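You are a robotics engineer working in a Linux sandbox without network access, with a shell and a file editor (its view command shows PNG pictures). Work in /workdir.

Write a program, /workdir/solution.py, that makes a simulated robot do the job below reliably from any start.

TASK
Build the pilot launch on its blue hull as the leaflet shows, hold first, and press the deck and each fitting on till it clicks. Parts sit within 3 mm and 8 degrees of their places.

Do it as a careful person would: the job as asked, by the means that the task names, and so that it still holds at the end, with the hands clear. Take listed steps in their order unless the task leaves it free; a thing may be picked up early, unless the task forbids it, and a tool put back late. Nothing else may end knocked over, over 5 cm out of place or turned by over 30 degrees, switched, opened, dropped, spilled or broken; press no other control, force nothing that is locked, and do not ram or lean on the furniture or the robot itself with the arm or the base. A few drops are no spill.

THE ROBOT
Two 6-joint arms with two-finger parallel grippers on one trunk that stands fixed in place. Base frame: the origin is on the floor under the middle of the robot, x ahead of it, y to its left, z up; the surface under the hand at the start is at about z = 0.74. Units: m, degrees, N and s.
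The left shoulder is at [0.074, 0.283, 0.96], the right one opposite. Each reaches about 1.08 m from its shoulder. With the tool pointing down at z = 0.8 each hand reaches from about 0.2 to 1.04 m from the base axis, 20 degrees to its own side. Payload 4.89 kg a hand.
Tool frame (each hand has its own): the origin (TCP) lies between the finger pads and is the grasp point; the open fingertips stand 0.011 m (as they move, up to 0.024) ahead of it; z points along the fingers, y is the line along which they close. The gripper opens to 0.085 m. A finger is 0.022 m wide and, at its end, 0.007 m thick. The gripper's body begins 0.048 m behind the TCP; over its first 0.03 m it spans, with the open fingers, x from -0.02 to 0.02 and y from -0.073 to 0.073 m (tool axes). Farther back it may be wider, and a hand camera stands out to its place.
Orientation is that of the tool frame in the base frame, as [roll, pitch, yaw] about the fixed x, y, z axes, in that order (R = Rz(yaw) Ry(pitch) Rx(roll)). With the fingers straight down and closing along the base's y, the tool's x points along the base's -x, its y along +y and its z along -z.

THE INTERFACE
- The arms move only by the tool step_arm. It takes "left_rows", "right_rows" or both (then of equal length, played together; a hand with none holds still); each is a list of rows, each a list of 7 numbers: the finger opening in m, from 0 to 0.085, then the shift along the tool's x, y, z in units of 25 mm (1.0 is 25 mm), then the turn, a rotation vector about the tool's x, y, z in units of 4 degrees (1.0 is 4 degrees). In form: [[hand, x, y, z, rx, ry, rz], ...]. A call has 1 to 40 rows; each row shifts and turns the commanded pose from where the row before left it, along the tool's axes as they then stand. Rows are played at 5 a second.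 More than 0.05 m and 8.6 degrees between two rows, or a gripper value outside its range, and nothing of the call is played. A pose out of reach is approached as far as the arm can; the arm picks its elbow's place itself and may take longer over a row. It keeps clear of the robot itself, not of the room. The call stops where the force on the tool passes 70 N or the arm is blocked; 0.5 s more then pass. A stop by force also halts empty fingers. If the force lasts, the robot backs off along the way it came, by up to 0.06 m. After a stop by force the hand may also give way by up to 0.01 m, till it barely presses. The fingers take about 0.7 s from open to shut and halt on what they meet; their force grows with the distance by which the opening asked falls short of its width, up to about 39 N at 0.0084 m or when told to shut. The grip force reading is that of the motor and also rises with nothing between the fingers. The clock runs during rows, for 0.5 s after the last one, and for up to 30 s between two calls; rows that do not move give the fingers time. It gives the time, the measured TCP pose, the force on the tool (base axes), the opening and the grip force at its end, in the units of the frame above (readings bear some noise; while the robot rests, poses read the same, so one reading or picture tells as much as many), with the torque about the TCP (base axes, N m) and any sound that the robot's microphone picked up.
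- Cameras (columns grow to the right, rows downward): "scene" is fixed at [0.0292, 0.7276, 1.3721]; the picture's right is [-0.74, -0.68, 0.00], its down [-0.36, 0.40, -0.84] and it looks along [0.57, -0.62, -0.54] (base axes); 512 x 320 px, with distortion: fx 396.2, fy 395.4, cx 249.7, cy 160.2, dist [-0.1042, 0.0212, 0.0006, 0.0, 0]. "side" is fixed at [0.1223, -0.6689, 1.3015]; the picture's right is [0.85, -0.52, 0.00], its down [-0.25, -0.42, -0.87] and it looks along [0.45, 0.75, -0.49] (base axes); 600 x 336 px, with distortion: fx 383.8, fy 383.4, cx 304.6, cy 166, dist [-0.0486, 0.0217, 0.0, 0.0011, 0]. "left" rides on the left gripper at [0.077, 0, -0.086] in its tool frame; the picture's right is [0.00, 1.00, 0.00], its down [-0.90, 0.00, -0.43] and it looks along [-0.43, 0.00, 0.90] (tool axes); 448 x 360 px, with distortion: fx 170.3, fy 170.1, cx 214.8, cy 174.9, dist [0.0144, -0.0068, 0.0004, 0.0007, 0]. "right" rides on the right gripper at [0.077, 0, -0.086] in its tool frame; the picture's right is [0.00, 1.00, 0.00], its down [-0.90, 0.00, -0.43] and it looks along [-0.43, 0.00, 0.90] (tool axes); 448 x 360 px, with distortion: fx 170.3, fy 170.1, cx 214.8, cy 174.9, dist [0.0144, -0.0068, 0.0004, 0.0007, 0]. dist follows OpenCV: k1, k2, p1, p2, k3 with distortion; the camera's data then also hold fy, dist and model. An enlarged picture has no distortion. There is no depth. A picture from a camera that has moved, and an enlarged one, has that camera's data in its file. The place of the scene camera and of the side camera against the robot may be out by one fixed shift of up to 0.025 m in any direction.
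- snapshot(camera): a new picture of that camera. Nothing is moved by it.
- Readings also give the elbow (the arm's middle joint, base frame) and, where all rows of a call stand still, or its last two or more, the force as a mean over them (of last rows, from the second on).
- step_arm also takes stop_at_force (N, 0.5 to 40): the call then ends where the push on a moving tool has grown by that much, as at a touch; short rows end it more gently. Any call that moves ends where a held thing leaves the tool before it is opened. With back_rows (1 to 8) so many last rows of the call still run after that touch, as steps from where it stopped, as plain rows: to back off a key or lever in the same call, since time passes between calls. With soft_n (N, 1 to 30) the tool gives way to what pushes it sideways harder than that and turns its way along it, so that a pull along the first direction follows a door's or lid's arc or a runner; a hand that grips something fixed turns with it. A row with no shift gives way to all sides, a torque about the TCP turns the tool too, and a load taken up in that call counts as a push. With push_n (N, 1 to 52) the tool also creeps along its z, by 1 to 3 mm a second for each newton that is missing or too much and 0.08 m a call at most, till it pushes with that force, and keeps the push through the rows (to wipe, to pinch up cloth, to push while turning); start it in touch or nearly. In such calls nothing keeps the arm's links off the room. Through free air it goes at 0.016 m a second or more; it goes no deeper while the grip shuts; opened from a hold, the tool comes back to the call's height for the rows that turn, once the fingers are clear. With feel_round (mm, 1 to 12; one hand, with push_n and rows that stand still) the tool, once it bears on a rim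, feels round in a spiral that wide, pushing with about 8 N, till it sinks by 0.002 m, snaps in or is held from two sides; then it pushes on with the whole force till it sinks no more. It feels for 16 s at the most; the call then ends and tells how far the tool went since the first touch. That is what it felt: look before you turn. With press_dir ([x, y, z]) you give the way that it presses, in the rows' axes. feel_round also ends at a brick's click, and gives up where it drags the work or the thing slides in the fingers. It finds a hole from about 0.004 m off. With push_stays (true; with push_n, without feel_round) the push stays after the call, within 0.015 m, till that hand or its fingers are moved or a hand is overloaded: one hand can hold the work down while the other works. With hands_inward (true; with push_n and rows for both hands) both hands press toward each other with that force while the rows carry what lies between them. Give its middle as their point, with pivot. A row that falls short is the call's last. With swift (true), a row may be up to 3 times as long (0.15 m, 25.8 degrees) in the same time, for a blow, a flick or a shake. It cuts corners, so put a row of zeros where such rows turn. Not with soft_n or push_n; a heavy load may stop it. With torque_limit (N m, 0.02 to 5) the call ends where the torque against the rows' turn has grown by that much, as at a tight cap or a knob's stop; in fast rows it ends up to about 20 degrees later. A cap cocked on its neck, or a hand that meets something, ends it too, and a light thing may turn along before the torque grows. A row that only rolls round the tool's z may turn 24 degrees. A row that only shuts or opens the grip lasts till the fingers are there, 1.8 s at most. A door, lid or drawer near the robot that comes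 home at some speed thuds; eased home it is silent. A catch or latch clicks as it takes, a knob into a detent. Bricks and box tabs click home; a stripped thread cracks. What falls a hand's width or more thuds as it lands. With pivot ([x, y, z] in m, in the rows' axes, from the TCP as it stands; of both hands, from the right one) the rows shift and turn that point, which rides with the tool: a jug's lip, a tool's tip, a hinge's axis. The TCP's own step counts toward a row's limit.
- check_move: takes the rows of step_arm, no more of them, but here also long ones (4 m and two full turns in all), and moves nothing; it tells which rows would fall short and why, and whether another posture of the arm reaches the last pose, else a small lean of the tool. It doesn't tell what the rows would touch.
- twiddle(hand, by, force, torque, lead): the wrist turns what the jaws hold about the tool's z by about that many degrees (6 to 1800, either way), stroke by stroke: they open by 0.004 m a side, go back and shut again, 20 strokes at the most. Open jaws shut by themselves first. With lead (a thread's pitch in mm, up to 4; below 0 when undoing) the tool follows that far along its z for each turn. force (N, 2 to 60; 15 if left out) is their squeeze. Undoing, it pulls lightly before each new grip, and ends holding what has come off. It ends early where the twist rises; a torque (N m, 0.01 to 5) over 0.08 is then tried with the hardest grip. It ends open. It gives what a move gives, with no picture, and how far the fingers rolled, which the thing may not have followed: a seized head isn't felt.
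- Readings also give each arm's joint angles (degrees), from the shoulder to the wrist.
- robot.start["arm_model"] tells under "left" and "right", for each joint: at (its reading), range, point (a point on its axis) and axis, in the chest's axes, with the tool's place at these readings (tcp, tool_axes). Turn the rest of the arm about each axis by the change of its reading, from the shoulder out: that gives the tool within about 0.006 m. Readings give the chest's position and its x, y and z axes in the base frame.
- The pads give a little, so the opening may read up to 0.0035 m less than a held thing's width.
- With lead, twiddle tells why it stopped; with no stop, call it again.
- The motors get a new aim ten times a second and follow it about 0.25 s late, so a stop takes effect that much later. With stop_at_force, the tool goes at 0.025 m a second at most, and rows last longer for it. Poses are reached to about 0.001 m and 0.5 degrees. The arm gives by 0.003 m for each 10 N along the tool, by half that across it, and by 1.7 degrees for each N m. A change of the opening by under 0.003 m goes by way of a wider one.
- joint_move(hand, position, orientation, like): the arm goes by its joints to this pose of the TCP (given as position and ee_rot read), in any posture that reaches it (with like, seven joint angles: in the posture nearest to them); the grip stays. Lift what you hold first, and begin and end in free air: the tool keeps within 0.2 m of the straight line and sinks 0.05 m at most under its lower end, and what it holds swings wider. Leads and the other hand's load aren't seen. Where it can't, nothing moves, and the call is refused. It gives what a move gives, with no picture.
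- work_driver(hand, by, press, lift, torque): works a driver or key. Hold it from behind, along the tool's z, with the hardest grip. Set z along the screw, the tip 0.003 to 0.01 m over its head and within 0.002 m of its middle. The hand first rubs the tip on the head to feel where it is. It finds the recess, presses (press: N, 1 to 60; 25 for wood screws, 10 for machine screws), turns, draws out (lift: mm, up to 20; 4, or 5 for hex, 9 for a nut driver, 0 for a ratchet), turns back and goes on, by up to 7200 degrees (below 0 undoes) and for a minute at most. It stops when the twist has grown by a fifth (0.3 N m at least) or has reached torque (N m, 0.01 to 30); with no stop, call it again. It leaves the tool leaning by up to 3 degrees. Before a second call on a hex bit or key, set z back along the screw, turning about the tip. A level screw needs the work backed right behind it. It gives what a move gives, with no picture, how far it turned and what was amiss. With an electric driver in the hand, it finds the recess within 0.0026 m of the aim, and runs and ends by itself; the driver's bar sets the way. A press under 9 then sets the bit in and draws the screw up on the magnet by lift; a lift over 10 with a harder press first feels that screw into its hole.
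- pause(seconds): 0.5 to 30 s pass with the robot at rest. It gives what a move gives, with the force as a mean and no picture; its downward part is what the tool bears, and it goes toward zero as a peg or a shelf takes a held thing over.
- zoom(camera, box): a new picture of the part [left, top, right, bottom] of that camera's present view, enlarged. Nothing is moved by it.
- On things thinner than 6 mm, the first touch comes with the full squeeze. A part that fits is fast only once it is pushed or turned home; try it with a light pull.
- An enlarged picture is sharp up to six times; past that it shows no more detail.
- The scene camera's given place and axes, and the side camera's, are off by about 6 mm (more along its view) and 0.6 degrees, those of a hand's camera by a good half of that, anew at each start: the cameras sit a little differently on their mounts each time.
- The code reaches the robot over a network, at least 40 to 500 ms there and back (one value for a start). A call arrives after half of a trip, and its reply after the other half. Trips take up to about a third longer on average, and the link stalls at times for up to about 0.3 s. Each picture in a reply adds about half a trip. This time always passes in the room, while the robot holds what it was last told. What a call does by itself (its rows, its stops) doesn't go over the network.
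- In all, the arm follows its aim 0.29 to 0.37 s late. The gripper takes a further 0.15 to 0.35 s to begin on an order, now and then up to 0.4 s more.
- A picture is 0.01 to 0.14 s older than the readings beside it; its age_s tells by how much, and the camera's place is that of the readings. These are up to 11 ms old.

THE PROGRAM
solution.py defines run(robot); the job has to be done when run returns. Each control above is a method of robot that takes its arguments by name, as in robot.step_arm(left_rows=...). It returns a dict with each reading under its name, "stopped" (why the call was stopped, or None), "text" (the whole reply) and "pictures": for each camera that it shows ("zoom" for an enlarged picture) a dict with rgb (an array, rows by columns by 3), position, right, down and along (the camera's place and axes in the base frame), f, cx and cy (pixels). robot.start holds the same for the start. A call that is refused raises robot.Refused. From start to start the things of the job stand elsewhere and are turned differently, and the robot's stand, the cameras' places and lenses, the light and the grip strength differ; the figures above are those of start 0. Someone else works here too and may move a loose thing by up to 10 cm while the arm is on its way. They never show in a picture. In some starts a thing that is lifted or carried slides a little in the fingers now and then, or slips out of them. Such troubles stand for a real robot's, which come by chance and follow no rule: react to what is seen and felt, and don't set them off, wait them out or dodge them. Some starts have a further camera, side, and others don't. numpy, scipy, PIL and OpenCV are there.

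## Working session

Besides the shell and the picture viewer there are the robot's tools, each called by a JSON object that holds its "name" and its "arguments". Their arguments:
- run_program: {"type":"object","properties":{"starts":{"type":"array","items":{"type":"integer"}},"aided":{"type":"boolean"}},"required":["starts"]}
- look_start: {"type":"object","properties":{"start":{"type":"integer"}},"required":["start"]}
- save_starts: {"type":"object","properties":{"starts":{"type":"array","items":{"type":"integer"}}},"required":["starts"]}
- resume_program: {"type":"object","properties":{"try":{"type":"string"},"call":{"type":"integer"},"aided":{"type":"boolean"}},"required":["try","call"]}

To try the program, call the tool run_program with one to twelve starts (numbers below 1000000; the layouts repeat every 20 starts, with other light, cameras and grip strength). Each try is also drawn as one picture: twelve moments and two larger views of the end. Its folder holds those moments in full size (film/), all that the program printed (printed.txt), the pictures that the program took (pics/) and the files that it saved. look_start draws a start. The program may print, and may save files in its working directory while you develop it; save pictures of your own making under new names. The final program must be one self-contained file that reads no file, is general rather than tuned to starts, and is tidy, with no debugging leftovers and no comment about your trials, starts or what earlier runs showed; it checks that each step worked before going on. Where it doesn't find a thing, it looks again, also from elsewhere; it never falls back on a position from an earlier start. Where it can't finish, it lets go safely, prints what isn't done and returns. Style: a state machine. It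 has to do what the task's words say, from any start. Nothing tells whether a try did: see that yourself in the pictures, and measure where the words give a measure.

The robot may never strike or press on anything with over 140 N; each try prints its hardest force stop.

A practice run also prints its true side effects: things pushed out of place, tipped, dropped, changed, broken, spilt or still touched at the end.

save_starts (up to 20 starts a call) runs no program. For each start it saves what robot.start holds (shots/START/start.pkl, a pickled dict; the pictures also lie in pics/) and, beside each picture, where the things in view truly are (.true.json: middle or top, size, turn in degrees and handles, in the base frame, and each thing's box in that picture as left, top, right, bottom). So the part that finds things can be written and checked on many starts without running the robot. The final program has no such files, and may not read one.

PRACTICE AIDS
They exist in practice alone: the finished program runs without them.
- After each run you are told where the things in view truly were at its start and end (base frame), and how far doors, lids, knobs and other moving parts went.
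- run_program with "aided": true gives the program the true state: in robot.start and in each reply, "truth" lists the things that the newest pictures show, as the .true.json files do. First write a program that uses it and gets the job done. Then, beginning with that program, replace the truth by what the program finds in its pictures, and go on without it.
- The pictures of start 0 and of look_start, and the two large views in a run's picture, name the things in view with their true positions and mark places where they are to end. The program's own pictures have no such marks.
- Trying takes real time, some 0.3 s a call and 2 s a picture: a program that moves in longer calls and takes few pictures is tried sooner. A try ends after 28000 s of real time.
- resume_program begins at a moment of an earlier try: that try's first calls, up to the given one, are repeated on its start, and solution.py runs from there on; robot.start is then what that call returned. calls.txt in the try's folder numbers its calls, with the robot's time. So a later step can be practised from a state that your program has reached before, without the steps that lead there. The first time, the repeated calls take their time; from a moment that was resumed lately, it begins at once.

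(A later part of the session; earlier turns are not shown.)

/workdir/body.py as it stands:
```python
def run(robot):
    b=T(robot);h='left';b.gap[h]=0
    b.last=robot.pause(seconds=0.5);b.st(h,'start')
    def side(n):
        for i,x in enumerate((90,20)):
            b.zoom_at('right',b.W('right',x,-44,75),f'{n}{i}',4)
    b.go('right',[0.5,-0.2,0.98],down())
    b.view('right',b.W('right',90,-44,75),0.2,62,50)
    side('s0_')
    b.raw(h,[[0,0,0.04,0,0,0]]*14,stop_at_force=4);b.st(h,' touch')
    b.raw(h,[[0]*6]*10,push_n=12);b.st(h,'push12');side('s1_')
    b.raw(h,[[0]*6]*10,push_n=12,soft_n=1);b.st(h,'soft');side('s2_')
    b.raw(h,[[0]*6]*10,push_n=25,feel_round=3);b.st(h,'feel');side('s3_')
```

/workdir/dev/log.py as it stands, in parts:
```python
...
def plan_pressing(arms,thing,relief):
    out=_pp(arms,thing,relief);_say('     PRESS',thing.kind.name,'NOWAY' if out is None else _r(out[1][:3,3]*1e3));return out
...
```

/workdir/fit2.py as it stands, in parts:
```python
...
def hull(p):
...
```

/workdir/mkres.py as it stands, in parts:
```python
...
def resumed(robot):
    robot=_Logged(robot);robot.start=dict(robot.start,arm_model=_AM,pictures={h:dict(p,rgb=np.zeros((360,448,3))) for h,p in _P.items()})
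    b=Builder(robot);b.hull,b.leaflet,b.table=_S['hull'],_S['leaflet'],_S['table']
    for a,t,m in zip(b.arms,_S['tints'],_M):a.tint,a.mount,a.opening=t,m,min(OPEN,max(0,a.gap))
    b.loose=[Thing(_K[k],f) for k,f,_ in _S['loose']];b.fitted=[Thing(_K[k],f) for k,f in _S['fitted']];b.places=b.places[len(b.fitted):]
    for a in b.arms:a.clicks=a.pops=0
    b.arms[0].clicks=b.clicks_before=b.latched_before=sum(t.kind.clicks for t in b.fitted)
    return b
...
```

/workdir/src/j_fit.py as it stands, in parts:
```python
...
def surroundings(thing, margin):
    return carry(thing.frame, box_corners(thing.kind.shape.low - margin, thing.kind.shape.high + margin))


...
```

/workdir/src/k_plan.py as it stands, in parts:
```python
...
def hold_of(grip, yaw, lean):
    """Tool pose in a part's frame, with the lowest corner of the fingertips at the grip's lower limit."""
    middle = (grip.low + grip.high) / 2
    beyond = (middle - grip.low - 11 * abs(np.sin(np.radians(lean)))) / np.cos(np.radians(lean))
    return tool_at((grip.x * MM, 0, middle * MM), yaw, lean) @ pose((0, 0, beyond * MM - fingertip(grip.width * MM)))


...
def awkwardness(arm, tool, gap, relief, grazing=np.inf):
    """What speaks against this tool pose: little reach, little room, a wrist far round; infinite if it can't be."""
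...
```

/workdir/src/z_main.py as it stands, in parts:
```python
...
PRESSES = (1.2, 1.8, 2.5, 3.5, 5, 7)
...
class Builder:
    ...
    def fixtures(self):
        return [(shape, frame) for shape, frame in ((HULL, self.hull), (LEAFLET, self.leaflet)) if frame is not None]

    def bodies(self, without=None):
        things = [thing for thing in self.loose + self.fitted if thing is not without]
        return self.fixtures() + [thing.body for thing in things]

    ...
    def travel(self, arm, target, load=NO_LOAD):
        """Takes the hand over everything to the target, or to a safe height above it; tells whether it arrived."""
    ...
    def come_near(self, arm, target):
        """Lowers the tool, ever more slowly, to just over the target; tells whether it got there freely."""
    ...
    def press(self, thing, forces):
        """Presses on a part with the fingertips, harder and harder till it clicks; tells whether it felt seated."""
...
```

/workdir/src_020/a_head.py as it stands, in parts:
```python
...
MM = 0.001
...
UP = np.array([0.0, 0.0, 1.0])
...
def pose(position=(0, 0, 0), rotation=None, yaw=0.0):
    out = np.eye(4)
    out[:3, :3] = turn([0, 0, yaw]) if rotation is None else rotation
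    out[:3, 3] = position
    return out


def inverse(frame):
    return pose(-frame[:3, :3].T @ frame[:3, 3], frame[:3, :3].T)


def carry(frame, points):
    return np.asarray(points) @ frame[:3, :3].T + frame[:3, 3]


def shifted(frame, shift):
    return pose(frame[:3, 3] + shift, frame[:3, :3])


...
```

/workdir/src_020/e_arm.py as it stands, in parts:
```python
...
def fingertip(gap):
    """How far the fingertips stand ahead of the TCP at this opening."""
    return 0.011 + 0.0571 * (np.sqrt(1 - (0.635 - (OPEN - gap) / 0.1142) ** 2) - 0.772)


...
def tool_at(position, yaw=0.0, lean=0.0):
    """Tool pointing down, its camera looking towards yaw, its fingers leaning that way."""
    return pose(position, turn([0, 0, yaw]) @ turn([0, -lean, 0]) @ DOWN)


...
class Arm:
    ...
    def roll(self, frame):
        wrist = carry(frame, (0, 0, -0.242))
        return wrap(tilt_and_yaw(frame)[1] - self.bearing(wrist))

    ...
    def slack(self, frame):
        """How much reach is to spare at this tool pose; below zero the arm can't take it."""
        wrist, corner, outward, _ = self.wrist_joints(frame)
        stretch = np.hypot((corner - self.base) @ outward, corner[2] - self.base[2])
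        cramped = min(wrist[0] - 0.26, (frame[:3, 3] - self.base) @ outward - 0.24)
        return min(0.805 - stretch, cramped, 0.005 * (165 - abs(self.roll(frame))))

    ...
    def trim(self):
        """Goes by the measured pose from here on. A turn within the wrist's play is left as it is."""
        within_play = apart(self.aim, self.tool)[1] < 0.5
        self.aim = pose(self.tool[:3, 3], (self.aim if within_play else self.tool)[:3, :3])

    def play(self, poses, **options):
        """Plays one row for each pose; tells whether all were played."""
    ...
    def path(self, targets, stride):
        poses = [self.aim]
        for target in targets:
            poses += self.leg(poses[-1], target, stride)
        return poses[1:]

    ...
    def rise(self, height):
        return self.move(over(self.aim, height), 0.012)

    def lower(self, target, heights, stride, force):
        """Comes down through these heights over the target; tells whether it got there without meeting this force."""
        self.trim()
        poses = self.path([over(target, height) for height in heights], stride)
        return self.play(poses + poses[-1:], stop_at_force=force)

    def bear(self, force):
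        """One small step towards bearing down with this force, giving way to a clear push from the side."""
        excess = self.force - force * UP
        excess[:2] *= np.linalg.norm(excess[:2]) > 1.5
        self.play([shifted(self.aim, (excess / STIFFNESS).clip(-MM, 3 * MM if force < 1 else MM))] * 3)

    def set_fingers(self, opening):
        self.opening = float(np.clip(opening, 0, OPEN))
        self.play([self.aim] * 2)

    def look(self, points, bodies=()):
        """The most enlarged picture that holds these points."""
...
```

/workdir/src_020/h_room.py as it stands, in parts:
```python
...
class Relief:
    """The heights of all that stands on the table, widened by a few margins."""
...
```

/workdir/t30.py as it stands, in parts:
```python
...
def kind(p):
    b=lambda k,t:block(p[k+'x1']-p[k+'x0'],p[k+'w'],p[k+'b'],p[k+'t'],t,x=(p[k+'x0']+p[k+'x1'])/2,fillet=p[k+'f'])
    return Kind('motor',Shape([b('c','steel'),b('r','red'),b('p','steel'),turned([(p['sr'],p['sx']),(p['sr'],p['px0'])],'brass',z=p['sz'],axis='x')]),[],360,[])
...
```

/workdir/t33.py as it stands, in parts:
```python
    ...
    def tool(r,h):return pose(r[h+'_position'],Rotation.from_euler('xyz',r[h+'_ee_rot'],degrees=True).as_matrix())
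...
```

{"name": "resume_program", "arguments": {"try": "021_start33", "call": 683}}

```text
start 33: the program ran to its end; ended at 1730 s after 150 calls; force stops 1, the hardest at 70 N; side effects: none; picture: runs/022_start33/film.png
truly, at the start (base frame, m): steering servo middle [0.532, 0.25, 0.753], turned 153.0 degrees; launch motor middle [0.709, 0.335, 0.75], turned 12.0 degrees; launch battery middle [0.655, 0.196, 0.75], turned 80.0 degrees; trim weight middle [0.891, 0.137, 0.748], turned -139.0 degrees; main deck middle [0.603, 0.008, 0.758], turned -76.0 degrees; deck bollard middle [0.652, 0.256, 0.75], turned 58.0 degrees; deck bollard middle [0.802, 0.178, 0.75], turned 80.0 degrees; deck bollard middle [0.71, 0.273, 0.75], turned 81.0 degrees; deck bollard middle [0.873, 0.013, 0.75], turned -93.0 degrees; towing post middle [0.628, -0.448, 0.753], turned 120.0 degrees; anchor winch middle [0.993, -0.388, 0.753], turned -122.0 degrees; launch cabin middle [0.704, -0.318, 0.756], turned 146.0 degrees; life raft middle [0.749, -0.432, 0.753], turned -128.0 degrees; mushroom vent middle [0.599, -0.305, 0.75], turned 51.0 degrees; smoke stack middle [0.979, -0.248, 0.757], turned -116.0 degrees; wheelhouse middle [0.851, -0.339, 0.756], turned -71.0 degrees
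truly, at the end (base frame, m): steering servo middle [0.76, 0.021, 0.789], turned 90.0 degrees; launch motor middle [0.759, -0.022, 0.786], turned -90.0 degrees; launch battery middle [0.76, -0.084, 0.786], turned 90.0 degrees; trim weight middle [0.76, -0.133, 0.784], turned -90.0 degrees; main deck middle [0.59, -0.019, 0.758], turned -88.0 degrees; deck bollard middle [0.794, 0.092, 0.82], turned -17.0 degrees; deck bollard middle [0.726, -0.18, 0.82], turned 6.0 degrees; deck bollard middle [0.724, 0.092, 0.82], turned 6.0 degrees; deck bollard middle [0.796, -0.18, 0.82], turned 177.0 degrees; towing post middle [0.759, 0.072, 0.823], turned -165.0 degrees; anchor winch middle [0.761, -0.207, 0.823], turned -89.0 degrees; launch cabin middle [0.592, -0.058, 0.767], turned -88.0 degrees; life raft middle [0.588, 0.065, 0.763], turned -88.0 degrees; mushroom vent middle [0.591, -0.028, 0.787], turned 132.0 degrees; smoke stack middle [0.589, 0.021, 0.787], turned -110.0 degrees; wheelhouse middle [0.597, -0.323, 0.756], turned -97.0 degrees
mast grip: snaps 0 pops 0 gap 14.9 [ 0.2  -0.27  0.2 ]
   pull: snaps 0 pops 0 ['0.6', '-0.1', '-0.4', '-0.3', '-0.3', '-0.5']
radar dome grip: snaps 0 pops 0 gap 0.0 [-0.06 -0.11  0.18]
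   pull: snaps 0 pops 0 ['-0.1', '-0.2', '-0.2', '-0.2', '-0.1', '0.2']
roof grip: snaps 0 pops 0 gap 0.0 [-0.04 -0.13  0.08]
   pull: snaps 0 pops 0 ['0.1', '0.1', '0.0', '-0.2', '0.0', '-0.1']
wheelhouse grip: snaps 0 pops 1 gap 0.0 [ 0.71 -0.33  2.64]
   pull: snaps 0 pops 0 ['2.6', '-0.1', '-0.0', '0.4', '-0.3', '0.3']
vent grip: snaps 0 pops 1 gap 0.0 [-3.39 -1.21 10.27]
   pull: snaps 1 pops 0 ['14.1', '12.6', '12.2', '10.9', '8.5', '8.4']
cabin grip: snaps 1 pops 1 gap 54.0 [-0.36 -0.25  1.62]
   pull: snaps 0 pops 0 ['0.2', '-1.1', '-2.0', '-1.3', '-1.4', '-1.6']
smoke stack grip: snaps 0 pops 0 gap 0.0 [0.45 0.11 0.1 ]
   pull: snaps 0 pops 0 ['0.2', '0.1', '-0.2', '0.2', '0.2', '-0.1']
life raft grip: snaps 0 pops 0 gap 0.2 [ 0.15  0.11 -0.1 ]
   pull: snaps 0 pops 0 ['0.0', '-0.0', '-0.2', '0.1', '-0.3', '-0.3']
deck grip: snaps 0 pops 0 gap 0.0 [-0.06  0.14 -0.02]
   pull: snaps 0 pops 0 ['0.1', '-0.1', '-0.3', '-0.2', '0.2', '0.1']
```

```bash
cd /workdir && cat > dev/exp.py <<'E'
def run(robot):
    b=resumed(robot);arm=b.arms[1];arm.rise(0.03)
    t=[x for x in b.fitted if x.kind.name=='roof'][0]
    arm,tool,arm.opening=plan_pressing(b.arms,t,Relief(b.bodies()))
    b.travel(arm,tool);b.come_near(arm,tool)
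    arm.lower(tool,[-0.005],0.00025,1.2)
    for f in (2,3,4,5,6,8,10,13,16,20,25):
        for k in range(3):
            arm.bear(f)
        print(f,arm.force.round(1),((arm.tool-tool)[:3,3]*1e3).round(1),arm.clicks,arm.pops)
        if arm.clicks:break
    arm.trim();arm.rise(0.03);print(arm.clicks,arm.pops)
E
python3 mkres.py 021_start33 683 dev/exp.py
```

```text
(no output)
```

{"name": "resume_program", "arguments": {"try": "021_start33", "call": 683}}

```text
start 33: the program ran to its end; ended at 1488 s after 39 calls; force stops 0; side effects: none; picture: runs/023_start33/film.png
truly, at the start (base frame, m): steering servo middle [0.532, 0.25, 0.753], turned 153.0 degrees; launch motor middle [0.709, 0.335, 0.75], turned 12.0 degrees; launch battery middle [0.655, 0.196, 0.75], turned 80.0 degrees; trim weight middle [0.891, 0.137, 0.748], turned -139.0 degrees; main deck middle [0.603, 0.008, 0.758], turned -76.0 degrees; deck bollard middle [0.652, 0.256, 0.75], turned 58.0 degrees; deck bollard middle [0.802, 0.178, 0.75], turned 80.0 degrees; deck bollard middle [0.71, 0.273, 0.75], turned 81.0 degrees; deck bollard middle [0.873, 0.013, 0.75], turned -93.0 degrees; towing post middle [0.628, -0.448, 0.753], turned 120.0 degrees; anchor winch middle [0.993, -0.388, 0.753], turned -122.0 degrees; launch cabin middle [0.704, -0.318, 0.756], turned 146.0 degrees; life raft middle [0.749, -0.432, 0.753], turned -128.0 degrees; mushroom vent middle [0.599, -0.305, 0.75], turned 51.0 degrees; smoke stack middle [0.979, -0.248, 0.757], turned -116.0 degrees; wheelhouse middle [0.851, -0.339, 0.756], turned -71.0 degrees
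truly, at the end (base frame, m): main deck middle [0.76, -0.055, 0.829], turned -90.0 degrees; deck bollard middle [0.794, 0.092, 0.82], turned -17.0 degrees; deck bollard middle [0.725, -0.18, 0.82], turned 6.0 degrees; deck bollard middle [0.724, 0.092, 0.82], turned 6.0 degrees; deck bollard middle [0.795, -0.18, 0.82], turned 177.0 degrees; towing post middle [0.759, 0.072, 0.823], turned -165.0 degrees; anchor winch middle [0.76, -0.207, 0.823], turned -89.0 degrees; launch cabin middle [0.76, -0.095, 0.836], turned -89.0 degrees; life raft middle [0.759, 0.029, 0.833], turned -90.0 degrees; mushroom vent middle [0.76, -0.064, 0.857], turned 130.0 degrees; smoke stack middle [0.76, -0.015, 0.857], turned -112.0 degrees; wheelhouse middle [0.76, -0.107, 0.862], turned -89.0 degrees; wheelhouse roof middle [0.76, -0.109, 0.882], turned -89.0 degrees; radar dome middle [0.76, -0.12, 0.892], turned 94.0 degrees; signal mast middle [0.76, -0.092, 0.912], turned 166.0 degrees; launch hull middle [0.76, -0.07, 0.788], turned -90.0 degrees
2 [-0.8  0.4  1.8] [ 0.2 -0.5  0.1] 0 0
3 [-0.3  0.1  2.8] [ 0.2 -0.5  0.1] 0 0
4 [-0.7 -0.   2.7] [ 0.2 -0.6  0.1] 0 0
5 [ 1.3 -1.1  5.1] [-0.  -0.5  0. ] 0 0
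6 [-0.   0.2  4.4] [ 0.2 -0.5  0. ] 0 0
8 [-1.2 -0.2  8. ] [ 0.3 -0.5 -0.1] 0 0
10 [-1.7 -0.6 10. ] [ 0.3 -0.4 -0.2] 0 0
13 [-0.7 -0.2 11.9] [-0.  -0.4 -0.2] 0 1
16 [-0.8  0.4 15.5] [-0.  -0.7 -0.6] 0 2
20 [-0.9 -0.4 19.8] [-0.2 -0.7 -1. ] 1 3
1 3
```

```bash
cd /workdir && cat > dev/exp.py <<'E'
def run(robot):
    b=resumed(robot);arm=b.arms[1];arm.rise(0.03)
    T={x.kind.name:x for x in b.fitted};t=T['roof']
    def say(s):print(s,arm.force.round(1),'gap %.1f'%(arm.gap*1e3),arm.clicks,arm.pops,(carry(inverse(b.hull),arm.tool[:3,3])*1e3).round(1))
    g=t.kind.grips[0];w=g.width*MM
    pick=min((t.frame@hold_of(g,y,0) for y in(0,180)),key=lambda p:abs(arm.roll(p)))
    arm.opening=w+0.008;b.travel(arm,pick);b.come_near(arm,pick);arm.lower(pick,[0],0.001,3);say('at')
    arm.set_fingers(0);say('gripped');arm.trim()
    arm.play(arm.path([shifted(arm.aim,0.012*UP)],0.002));say('lifted')
    arm.play([arm.aim]*5)
    arm.lower(pick,[0.004],0.0005,1.5);say('lowered')
    arm.set_fingers(w+0.008);arm.trim();arm.rise(0.03);say('released')
    print(b.press(t,PRESSES[:4]));say('pressed')
    if arm.clicks>arm.pops:return
    w=T['wheelhouse']
    for lean in (80,):
        tips=b.hull@tool_at((0.070,0,0.119),180,lean);pick=tips@pose((0,0,-fingertip(0.046)))
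        print('slack',[a.slack(pick) for a in b.arms],[a.roll(pick) for a in b.arms])
        for yaw,x,y,wd in((90,0.052,-0.015,0.052),(-90,0.052,0.015,0.052)):
            p=b.hull@tool_at((x,y,0.119),yaw,lean)@pose((0,0,-fingertip(wd)));print(yaw,[a.slack(p) for a in b.arms],[awkwardness(a,p,wd+0.008,Relief([x.body for x in b.fitted if x.kind.name in('deck','bollard','winch')]+b.fixtures())) for a in b.arms])
E
python3 mkres.py 021_start33 683 dev/exp.py
```

```text
(no output)
```

{"name": "resume_program", "arguments": {"try": "021_start33", "call": 683}}

```text
start 33: the program ran to its end; ended at 1471 s after 21 calls; force stops 0; side effects: none; picture: runs/024_start33/film.png
truly, at the start (base frame, m): steering servo middle [0.532, 0.25, 0.753], turned 153.0 degrees; launch motor middle [0.709, 0.335, 0.75], turned 12.0 degrees; launch battery middle [0.655, 0.196, 0.75], turned 80.0 degrees; trim weight middle [0.891, 0.137, 0.748], turned -139.0 degrees; main deck middle [0.603, 0.008, 0.758], turned -76.0 degrees; deck bollard middle [0.652, 0.256, 0.75], turned 58.0 degrees; deck bollard middle [0.802, 0.178, 0.75], turned 80.0 degrees; deck bollard middle [0.71, 0.273, 0.75], turned 81.0 degrees; deck bollard middle [0.873, 0.013, 0.75], turned -93.0 degrees; towing post middle [0.628, -0.448, 0.753], turned 120.0 degrees; anchor winch middle [0.993, -0.388, 0.753], turned -122.0 degrees; launch cabin middle [0.704, -0.318, 0.756], turned 146.0 degrees; life raft middle [0.749, -0.432, 0.753], turned -128.0 degrees; mushroom vent middle [0.599, -0.305, 0.75], turned 51.0 degrees; smoke stack middle [0.979, -0.248, 0.757], turned -116.0 degrees; wheelhouse middle [0.851, -0.339, 0.756], turned -71.0 degrees
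truly, at the end (base frame, m): main deck middle [0.76, -0.055, 0.829], turned -90.0 degrees; deck bollard middle [0.794, 0.092, 0.82], turned -17.0 degrees; deck bollard middle [0.725, -0.18, 0.82], turned 6.0 degrees; deck bollard middle [0.724, 0.092, 0.82], turned 6.0 degrees; deck bollard middle [0.795, -0.18, 0.82], turned 177.0 degrees; towing post middle [0.759, 0.072, 0.823], turned -165.0 degrees; anchor winch middle [0.76, -0.207, 0.823], turned -89.0 degrees; launch cabin middle [0.76, -0.095, 0.837], turned -90.0 degrees; life raft middle [0.759, 0.029, 0.833], turned -90.0 degrees; mushroom vent middle [0.76, -0.064, 0.857], turned 129.0 degrees; smoke stack middle [0.76, -0.015, 0.857], turned -112.0 degrees; wheelhouse middle [0.76, -0.107, 0.864], turned -90.0 degrees; wheelhouse roof middle [0.76, -0.109, 0.883], turned -90.0 degrees; radar dome middle [0.76, -0.12, 0.894], turned 94.0 degrees; signal mast middle [0.76, -0.092, 0.913], turned 165.0 degrees; launch hull middle [0.76, -0.07, 0.788], turned -90.0 degrees
at [1.2 1.  0.4] gap 58.3 0 0 [ 51.9  -1.9 156.1]
gripped [ 1.5 -0.6  0.3] gap 49.8 0 1 [ 51.8  -1.7 156.8]
lifted [-0.3  0.1  0.5] gap 49.8 0 1 [ 51.7  -0.8 167.1]
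lowered [ 0.1 -0.4 -0.2] gap 49.8 0 1 [ 52.7  -0.5 160.2]
released [-0.2 -0.1  0. ] gap 58.0 0 1 [ 50.6  -1.3 190.2]
True
pressed [ 0.1  0.2 -0. ] gap 31.8 1 1 [ 50.8  -0.  197.3]
slack [np.float64(-0.2279628575995175), np.float64(0.19518395729491766)] [np.float64(131.75891693183542), np.float64(98.11119040162953)]
90 [np.float64(0.1450875064904663), np.float64(0.22642887684513735)] [np.float64(0.39018299112864696), np.float64(0.020771136476605254)]
-90 [np.float64(-0.2758358590814213), np.float64(-0.19198071243867187)] [inf, inf]
```

```bash
cd /workdir && grep -v "^     #[0-9]* . [0-9]* {} XX" runs/024_start33/events.txt | cut -c1-150; cat > dev/exp.py <<'E'
def run(robot):
    b=resumed(robot);arm=b.arms[1]
    T={x.kind.name:x for x in b.fitted};t=T['roof']
    def say(s):print(s,arm.force.round(1),'gap %.1f'%(arm.gap*1e3),arm.clicks,arm.pops,(carry(inverse(b.hull),arm.tool[:3,3])*1e3).round(1))
    arm.rise(0.03)
    g=t.kind.grips[0];w=g.width*MM
    pick=min((t.frame@hold_of(g,y,0) for y in(0,180)),key=lambda p:abs(arm.roll(p)))
    arm.opening=w+0.008;b.travel(arm,pick);b.come_near(arm,pick);arm.lower(pick,[0],0.001,3);say('at')
    arm.set_fingers(0);say('gripped');arm.trim()
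    arm.play(arm.path([shifted(arm.aim,0.012*UP)],0.002));say('lifted')
    arm.look(surroundings(T['wheelhouse'],0.02))
    arm.play([arm.aim]*5)
    arm.lower(pick,[0.004],0.0005,1.5);say('lowered')
    arm.set_fingers(w+0.008);arm.trim();arm.rise(0.03);say('released')
    for k in range(3):print(b.press(t,PRESSES[:5]));say('pressed')
E
python3 mkres.py 021_start33 683 dev/exp.py
```

```text
     #1 r 5 {} [761.2 -92.2 1023.0] F [-0.3 -0.0 0.2] gap 0.0
     #2 r 23 {} [758.7 -108.3 920.8] F [-0.3 -0.1 0.1] gap 59.1
     #3 r 2 {'stop_at_force': 4} [760.5 -107.3 918.8] F [-0.6 0.6 0.0] gap 59.1
     #4 r 9 {'stop_at_force': 4} [759.6 -106.8 909.0] F [0.5 0.3 -0.2] gap 59.1
     #5 r 5 {'stop_at_force': 2.5} [759.4 -105.2 904.5] F [0.4 0.2 0.6] gap 58.3
     #6 r 3 {'stop_at_force': 2.5} [760.1 -107.9 905.7] F [0.2 0.3 -0.4] gap 58.3
     #7 r 3 {'stop_at_force': 2.5} [761.3 -106.4 904.8] F [0.6 -0.4 0.5] gap 58.3
     #8 r 10 {'stop_at_force': 3} [758.0 -106.7 896.3] F [1.2 1.0 0.4] gap 58.3
     #9 r 2 {} [758.2 -106.6 897.0] F [1.5 -0.6 0.3] gap 49.8 heard: pop
     #10 r 7 {} [759.1 -106.5 907.3] F [-0.3 0.1 0.5] gap 49.8
     #11 r 5 {} [759.0 -106.5 907.1] F [0.2 0.1 -0.4] gap 49.8
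     #12 r 16 {'stop_at_force': 1.5} [759.4 -107.5 900.4] F [0.1 -0.4 -0.2] gap 49.8
     #13 r 2 {} [759.4 -107.5 900.4] F [-0.1 0.1 -0.0] gap 58.0
     #14 r 5 {} [758.6 -105.4 930.4] F [-0.2 -0.1 0.0] gap 58.0
     PRESS roof [759.9 -106.8 906.4]
     #15 r 7 {} [760.2 -106.8 921.0] F [0.3 0.1 -0.2] gap 31.8
     #16 r 3 {'stop_at_force': 4} [760.3 -106.8 917.9] F [-1.0 0.4 0.1] gap 31.8
     #17 r 4 {'stop_at_force': 2.5} [760.6 -108.1 916.7] F [-0.6 -0.3 0.1] gap 31.8
     #18 r 3 {'stop_at_force': 2.5} [759.7 -107.7 914.1] F [0.7 -0.2 0.2] gap 31.8
     #19 r 3 {'stop_at_force': 2.5} [760.4 -105.8 915.0] F [-0.2 -0.1 -0.2] gap 31.8
     #20 r 40 {'stop_at_force': 1.2} [759.9 -105.5 907.9] F [0.2 1.0 0.6] gap 31.8 heard: snap stopped in row 38 (right hand): the force on the tool c
     #21 r 5 {} [759.9 -105.6 937.5] F [0.1 0.2 -0.0] gap 31.8
```

{"name": "resume_program", "arguments": {"try": "021_start33", "call": 683}}

```text
start 33: the program ran to its end; ended at 1549 s after 49 calls; force stops 0; side effects: none; picture: runs/025_start33/film.png
truly, at the start (base frame, m): steering servo middle [0.532, 0.25, 0.753], turned 153.0 degrees; launch motor middle [0.709, 0.335, 0.75], turned 12.0 degrees; launch battery middle [0.655, 0.196, 0.75], turned 80.0 degrees; trim weight middle [0.891, 0.137, 0.748], turned -139.0 degrees; main deck middle [0.603, 0.008, 0.758], turned -76.0 degrees; deck bollard middle [0.652, 0.256, 0.75], turned 58.0 degrees; deck bollard middle [0.802, 0.178, 0.75], turned 80.0 degrees; deck bollard middle [0.71, 0.273, 0.75], turned 81.0 degrees; deck bollard middle [0.873, 0.013, 0.75], turned -93.0 degrees; towing post middle [0.628, -0.448, 0.753], turned 120.0 degrees; anchor winch middle [0.993, -0.388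, 0.753], turned -122.0 degrees; launch cabin middle [0.704, -0.318, 0.756], turned 146.0 degrees; life raft middle [0.749, -0.432, 0.753], turned -128.0 degrees; mushroom vent middle [0.599, -0.305, 0.75], turned 51.0 degrees; smoke stack middle [0.979, -0.248, 0.757], turned -116.0 degrees; wheelhouse middle [0.851, -0.339, 0.756], turned -71.0 degrees
truly, at the end (base frame, m): main deck middle [0.76, -0.055, 0.829], turned -90.0 degrees; deck bollard middle [0.794, 0.092, 0.82], turned -17.0 degrees; deck bollard middle [0.725, -0.18, 0.82], turned 6.0 degrees; deck bollard middle [0.724, 0.092, 0.82], turned 6.0 degrees; deck bollard middle [0.795, -0.18, 0.82], turned 177.0 degrees; towing post middle [0.759, 0.072, 0.823], turned -165.0 degrees; anchor winch middle [0.76, -0.207, 0.823], turned -89.0 degrees; launch cabin middle [0.76, -0.095, 0.837], turned -90.0 degrees; life raft middle [0.759, 0.029, 0.833], turned -90.0 degrees; mushroom vent middle [0.76, -0.064, 0.857], turned 130.0 degrees; smoke stack middle [0.76, -0.015, 0.857], turned -112.0 degrees; wheelhouse middle [0.76, -0.107, 0.863], turned -90.0 degrees; wheelhouse roof middle [0.76, -0.109, 0.882], turned -90.0 degrees; radar dome middle [0.76, -0.12, 0.892], turned 94.0 degrees; signal mast middle [0.76, -0.092, 0.912], turned 166.0 degrees; launch hull middle [0.76, -0.07, 0.788], turned -90.0 degrees
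at [ 0.2  0.3 -0.4] gap 58.2 0 0 [ 50.4   0.5 155.3]
gripped [0. 0. 0.] gap 49.9 0 0 [ 50.4   0.4 155.8]
lifted [ 0.1  0.2 -1. ] gap 49.9 0 0 [ 51.4   0.9 167.8]
lowered [-0.2  0.2  1.4] gap 49.9 0 0 [ 51.5  -0.5 160.6]
released [-0.   0.1  0.2] gap 58.1 0 0 [ 50.6  -1.5 190.5]
True
pressed [-0.2 -0.  -0. ] gap 32.1 0 0 [5.15e+01 1.00e-01 1.97e+02]
True
pressed [-0.   0.1  0.1] gap 32.1 0 0 [ 51.6  -0.7 197.7]
True
pressed [-0.  -0.1  0.3] gap 32.1 0 0 [ 50.8   0.7 195.7]
```

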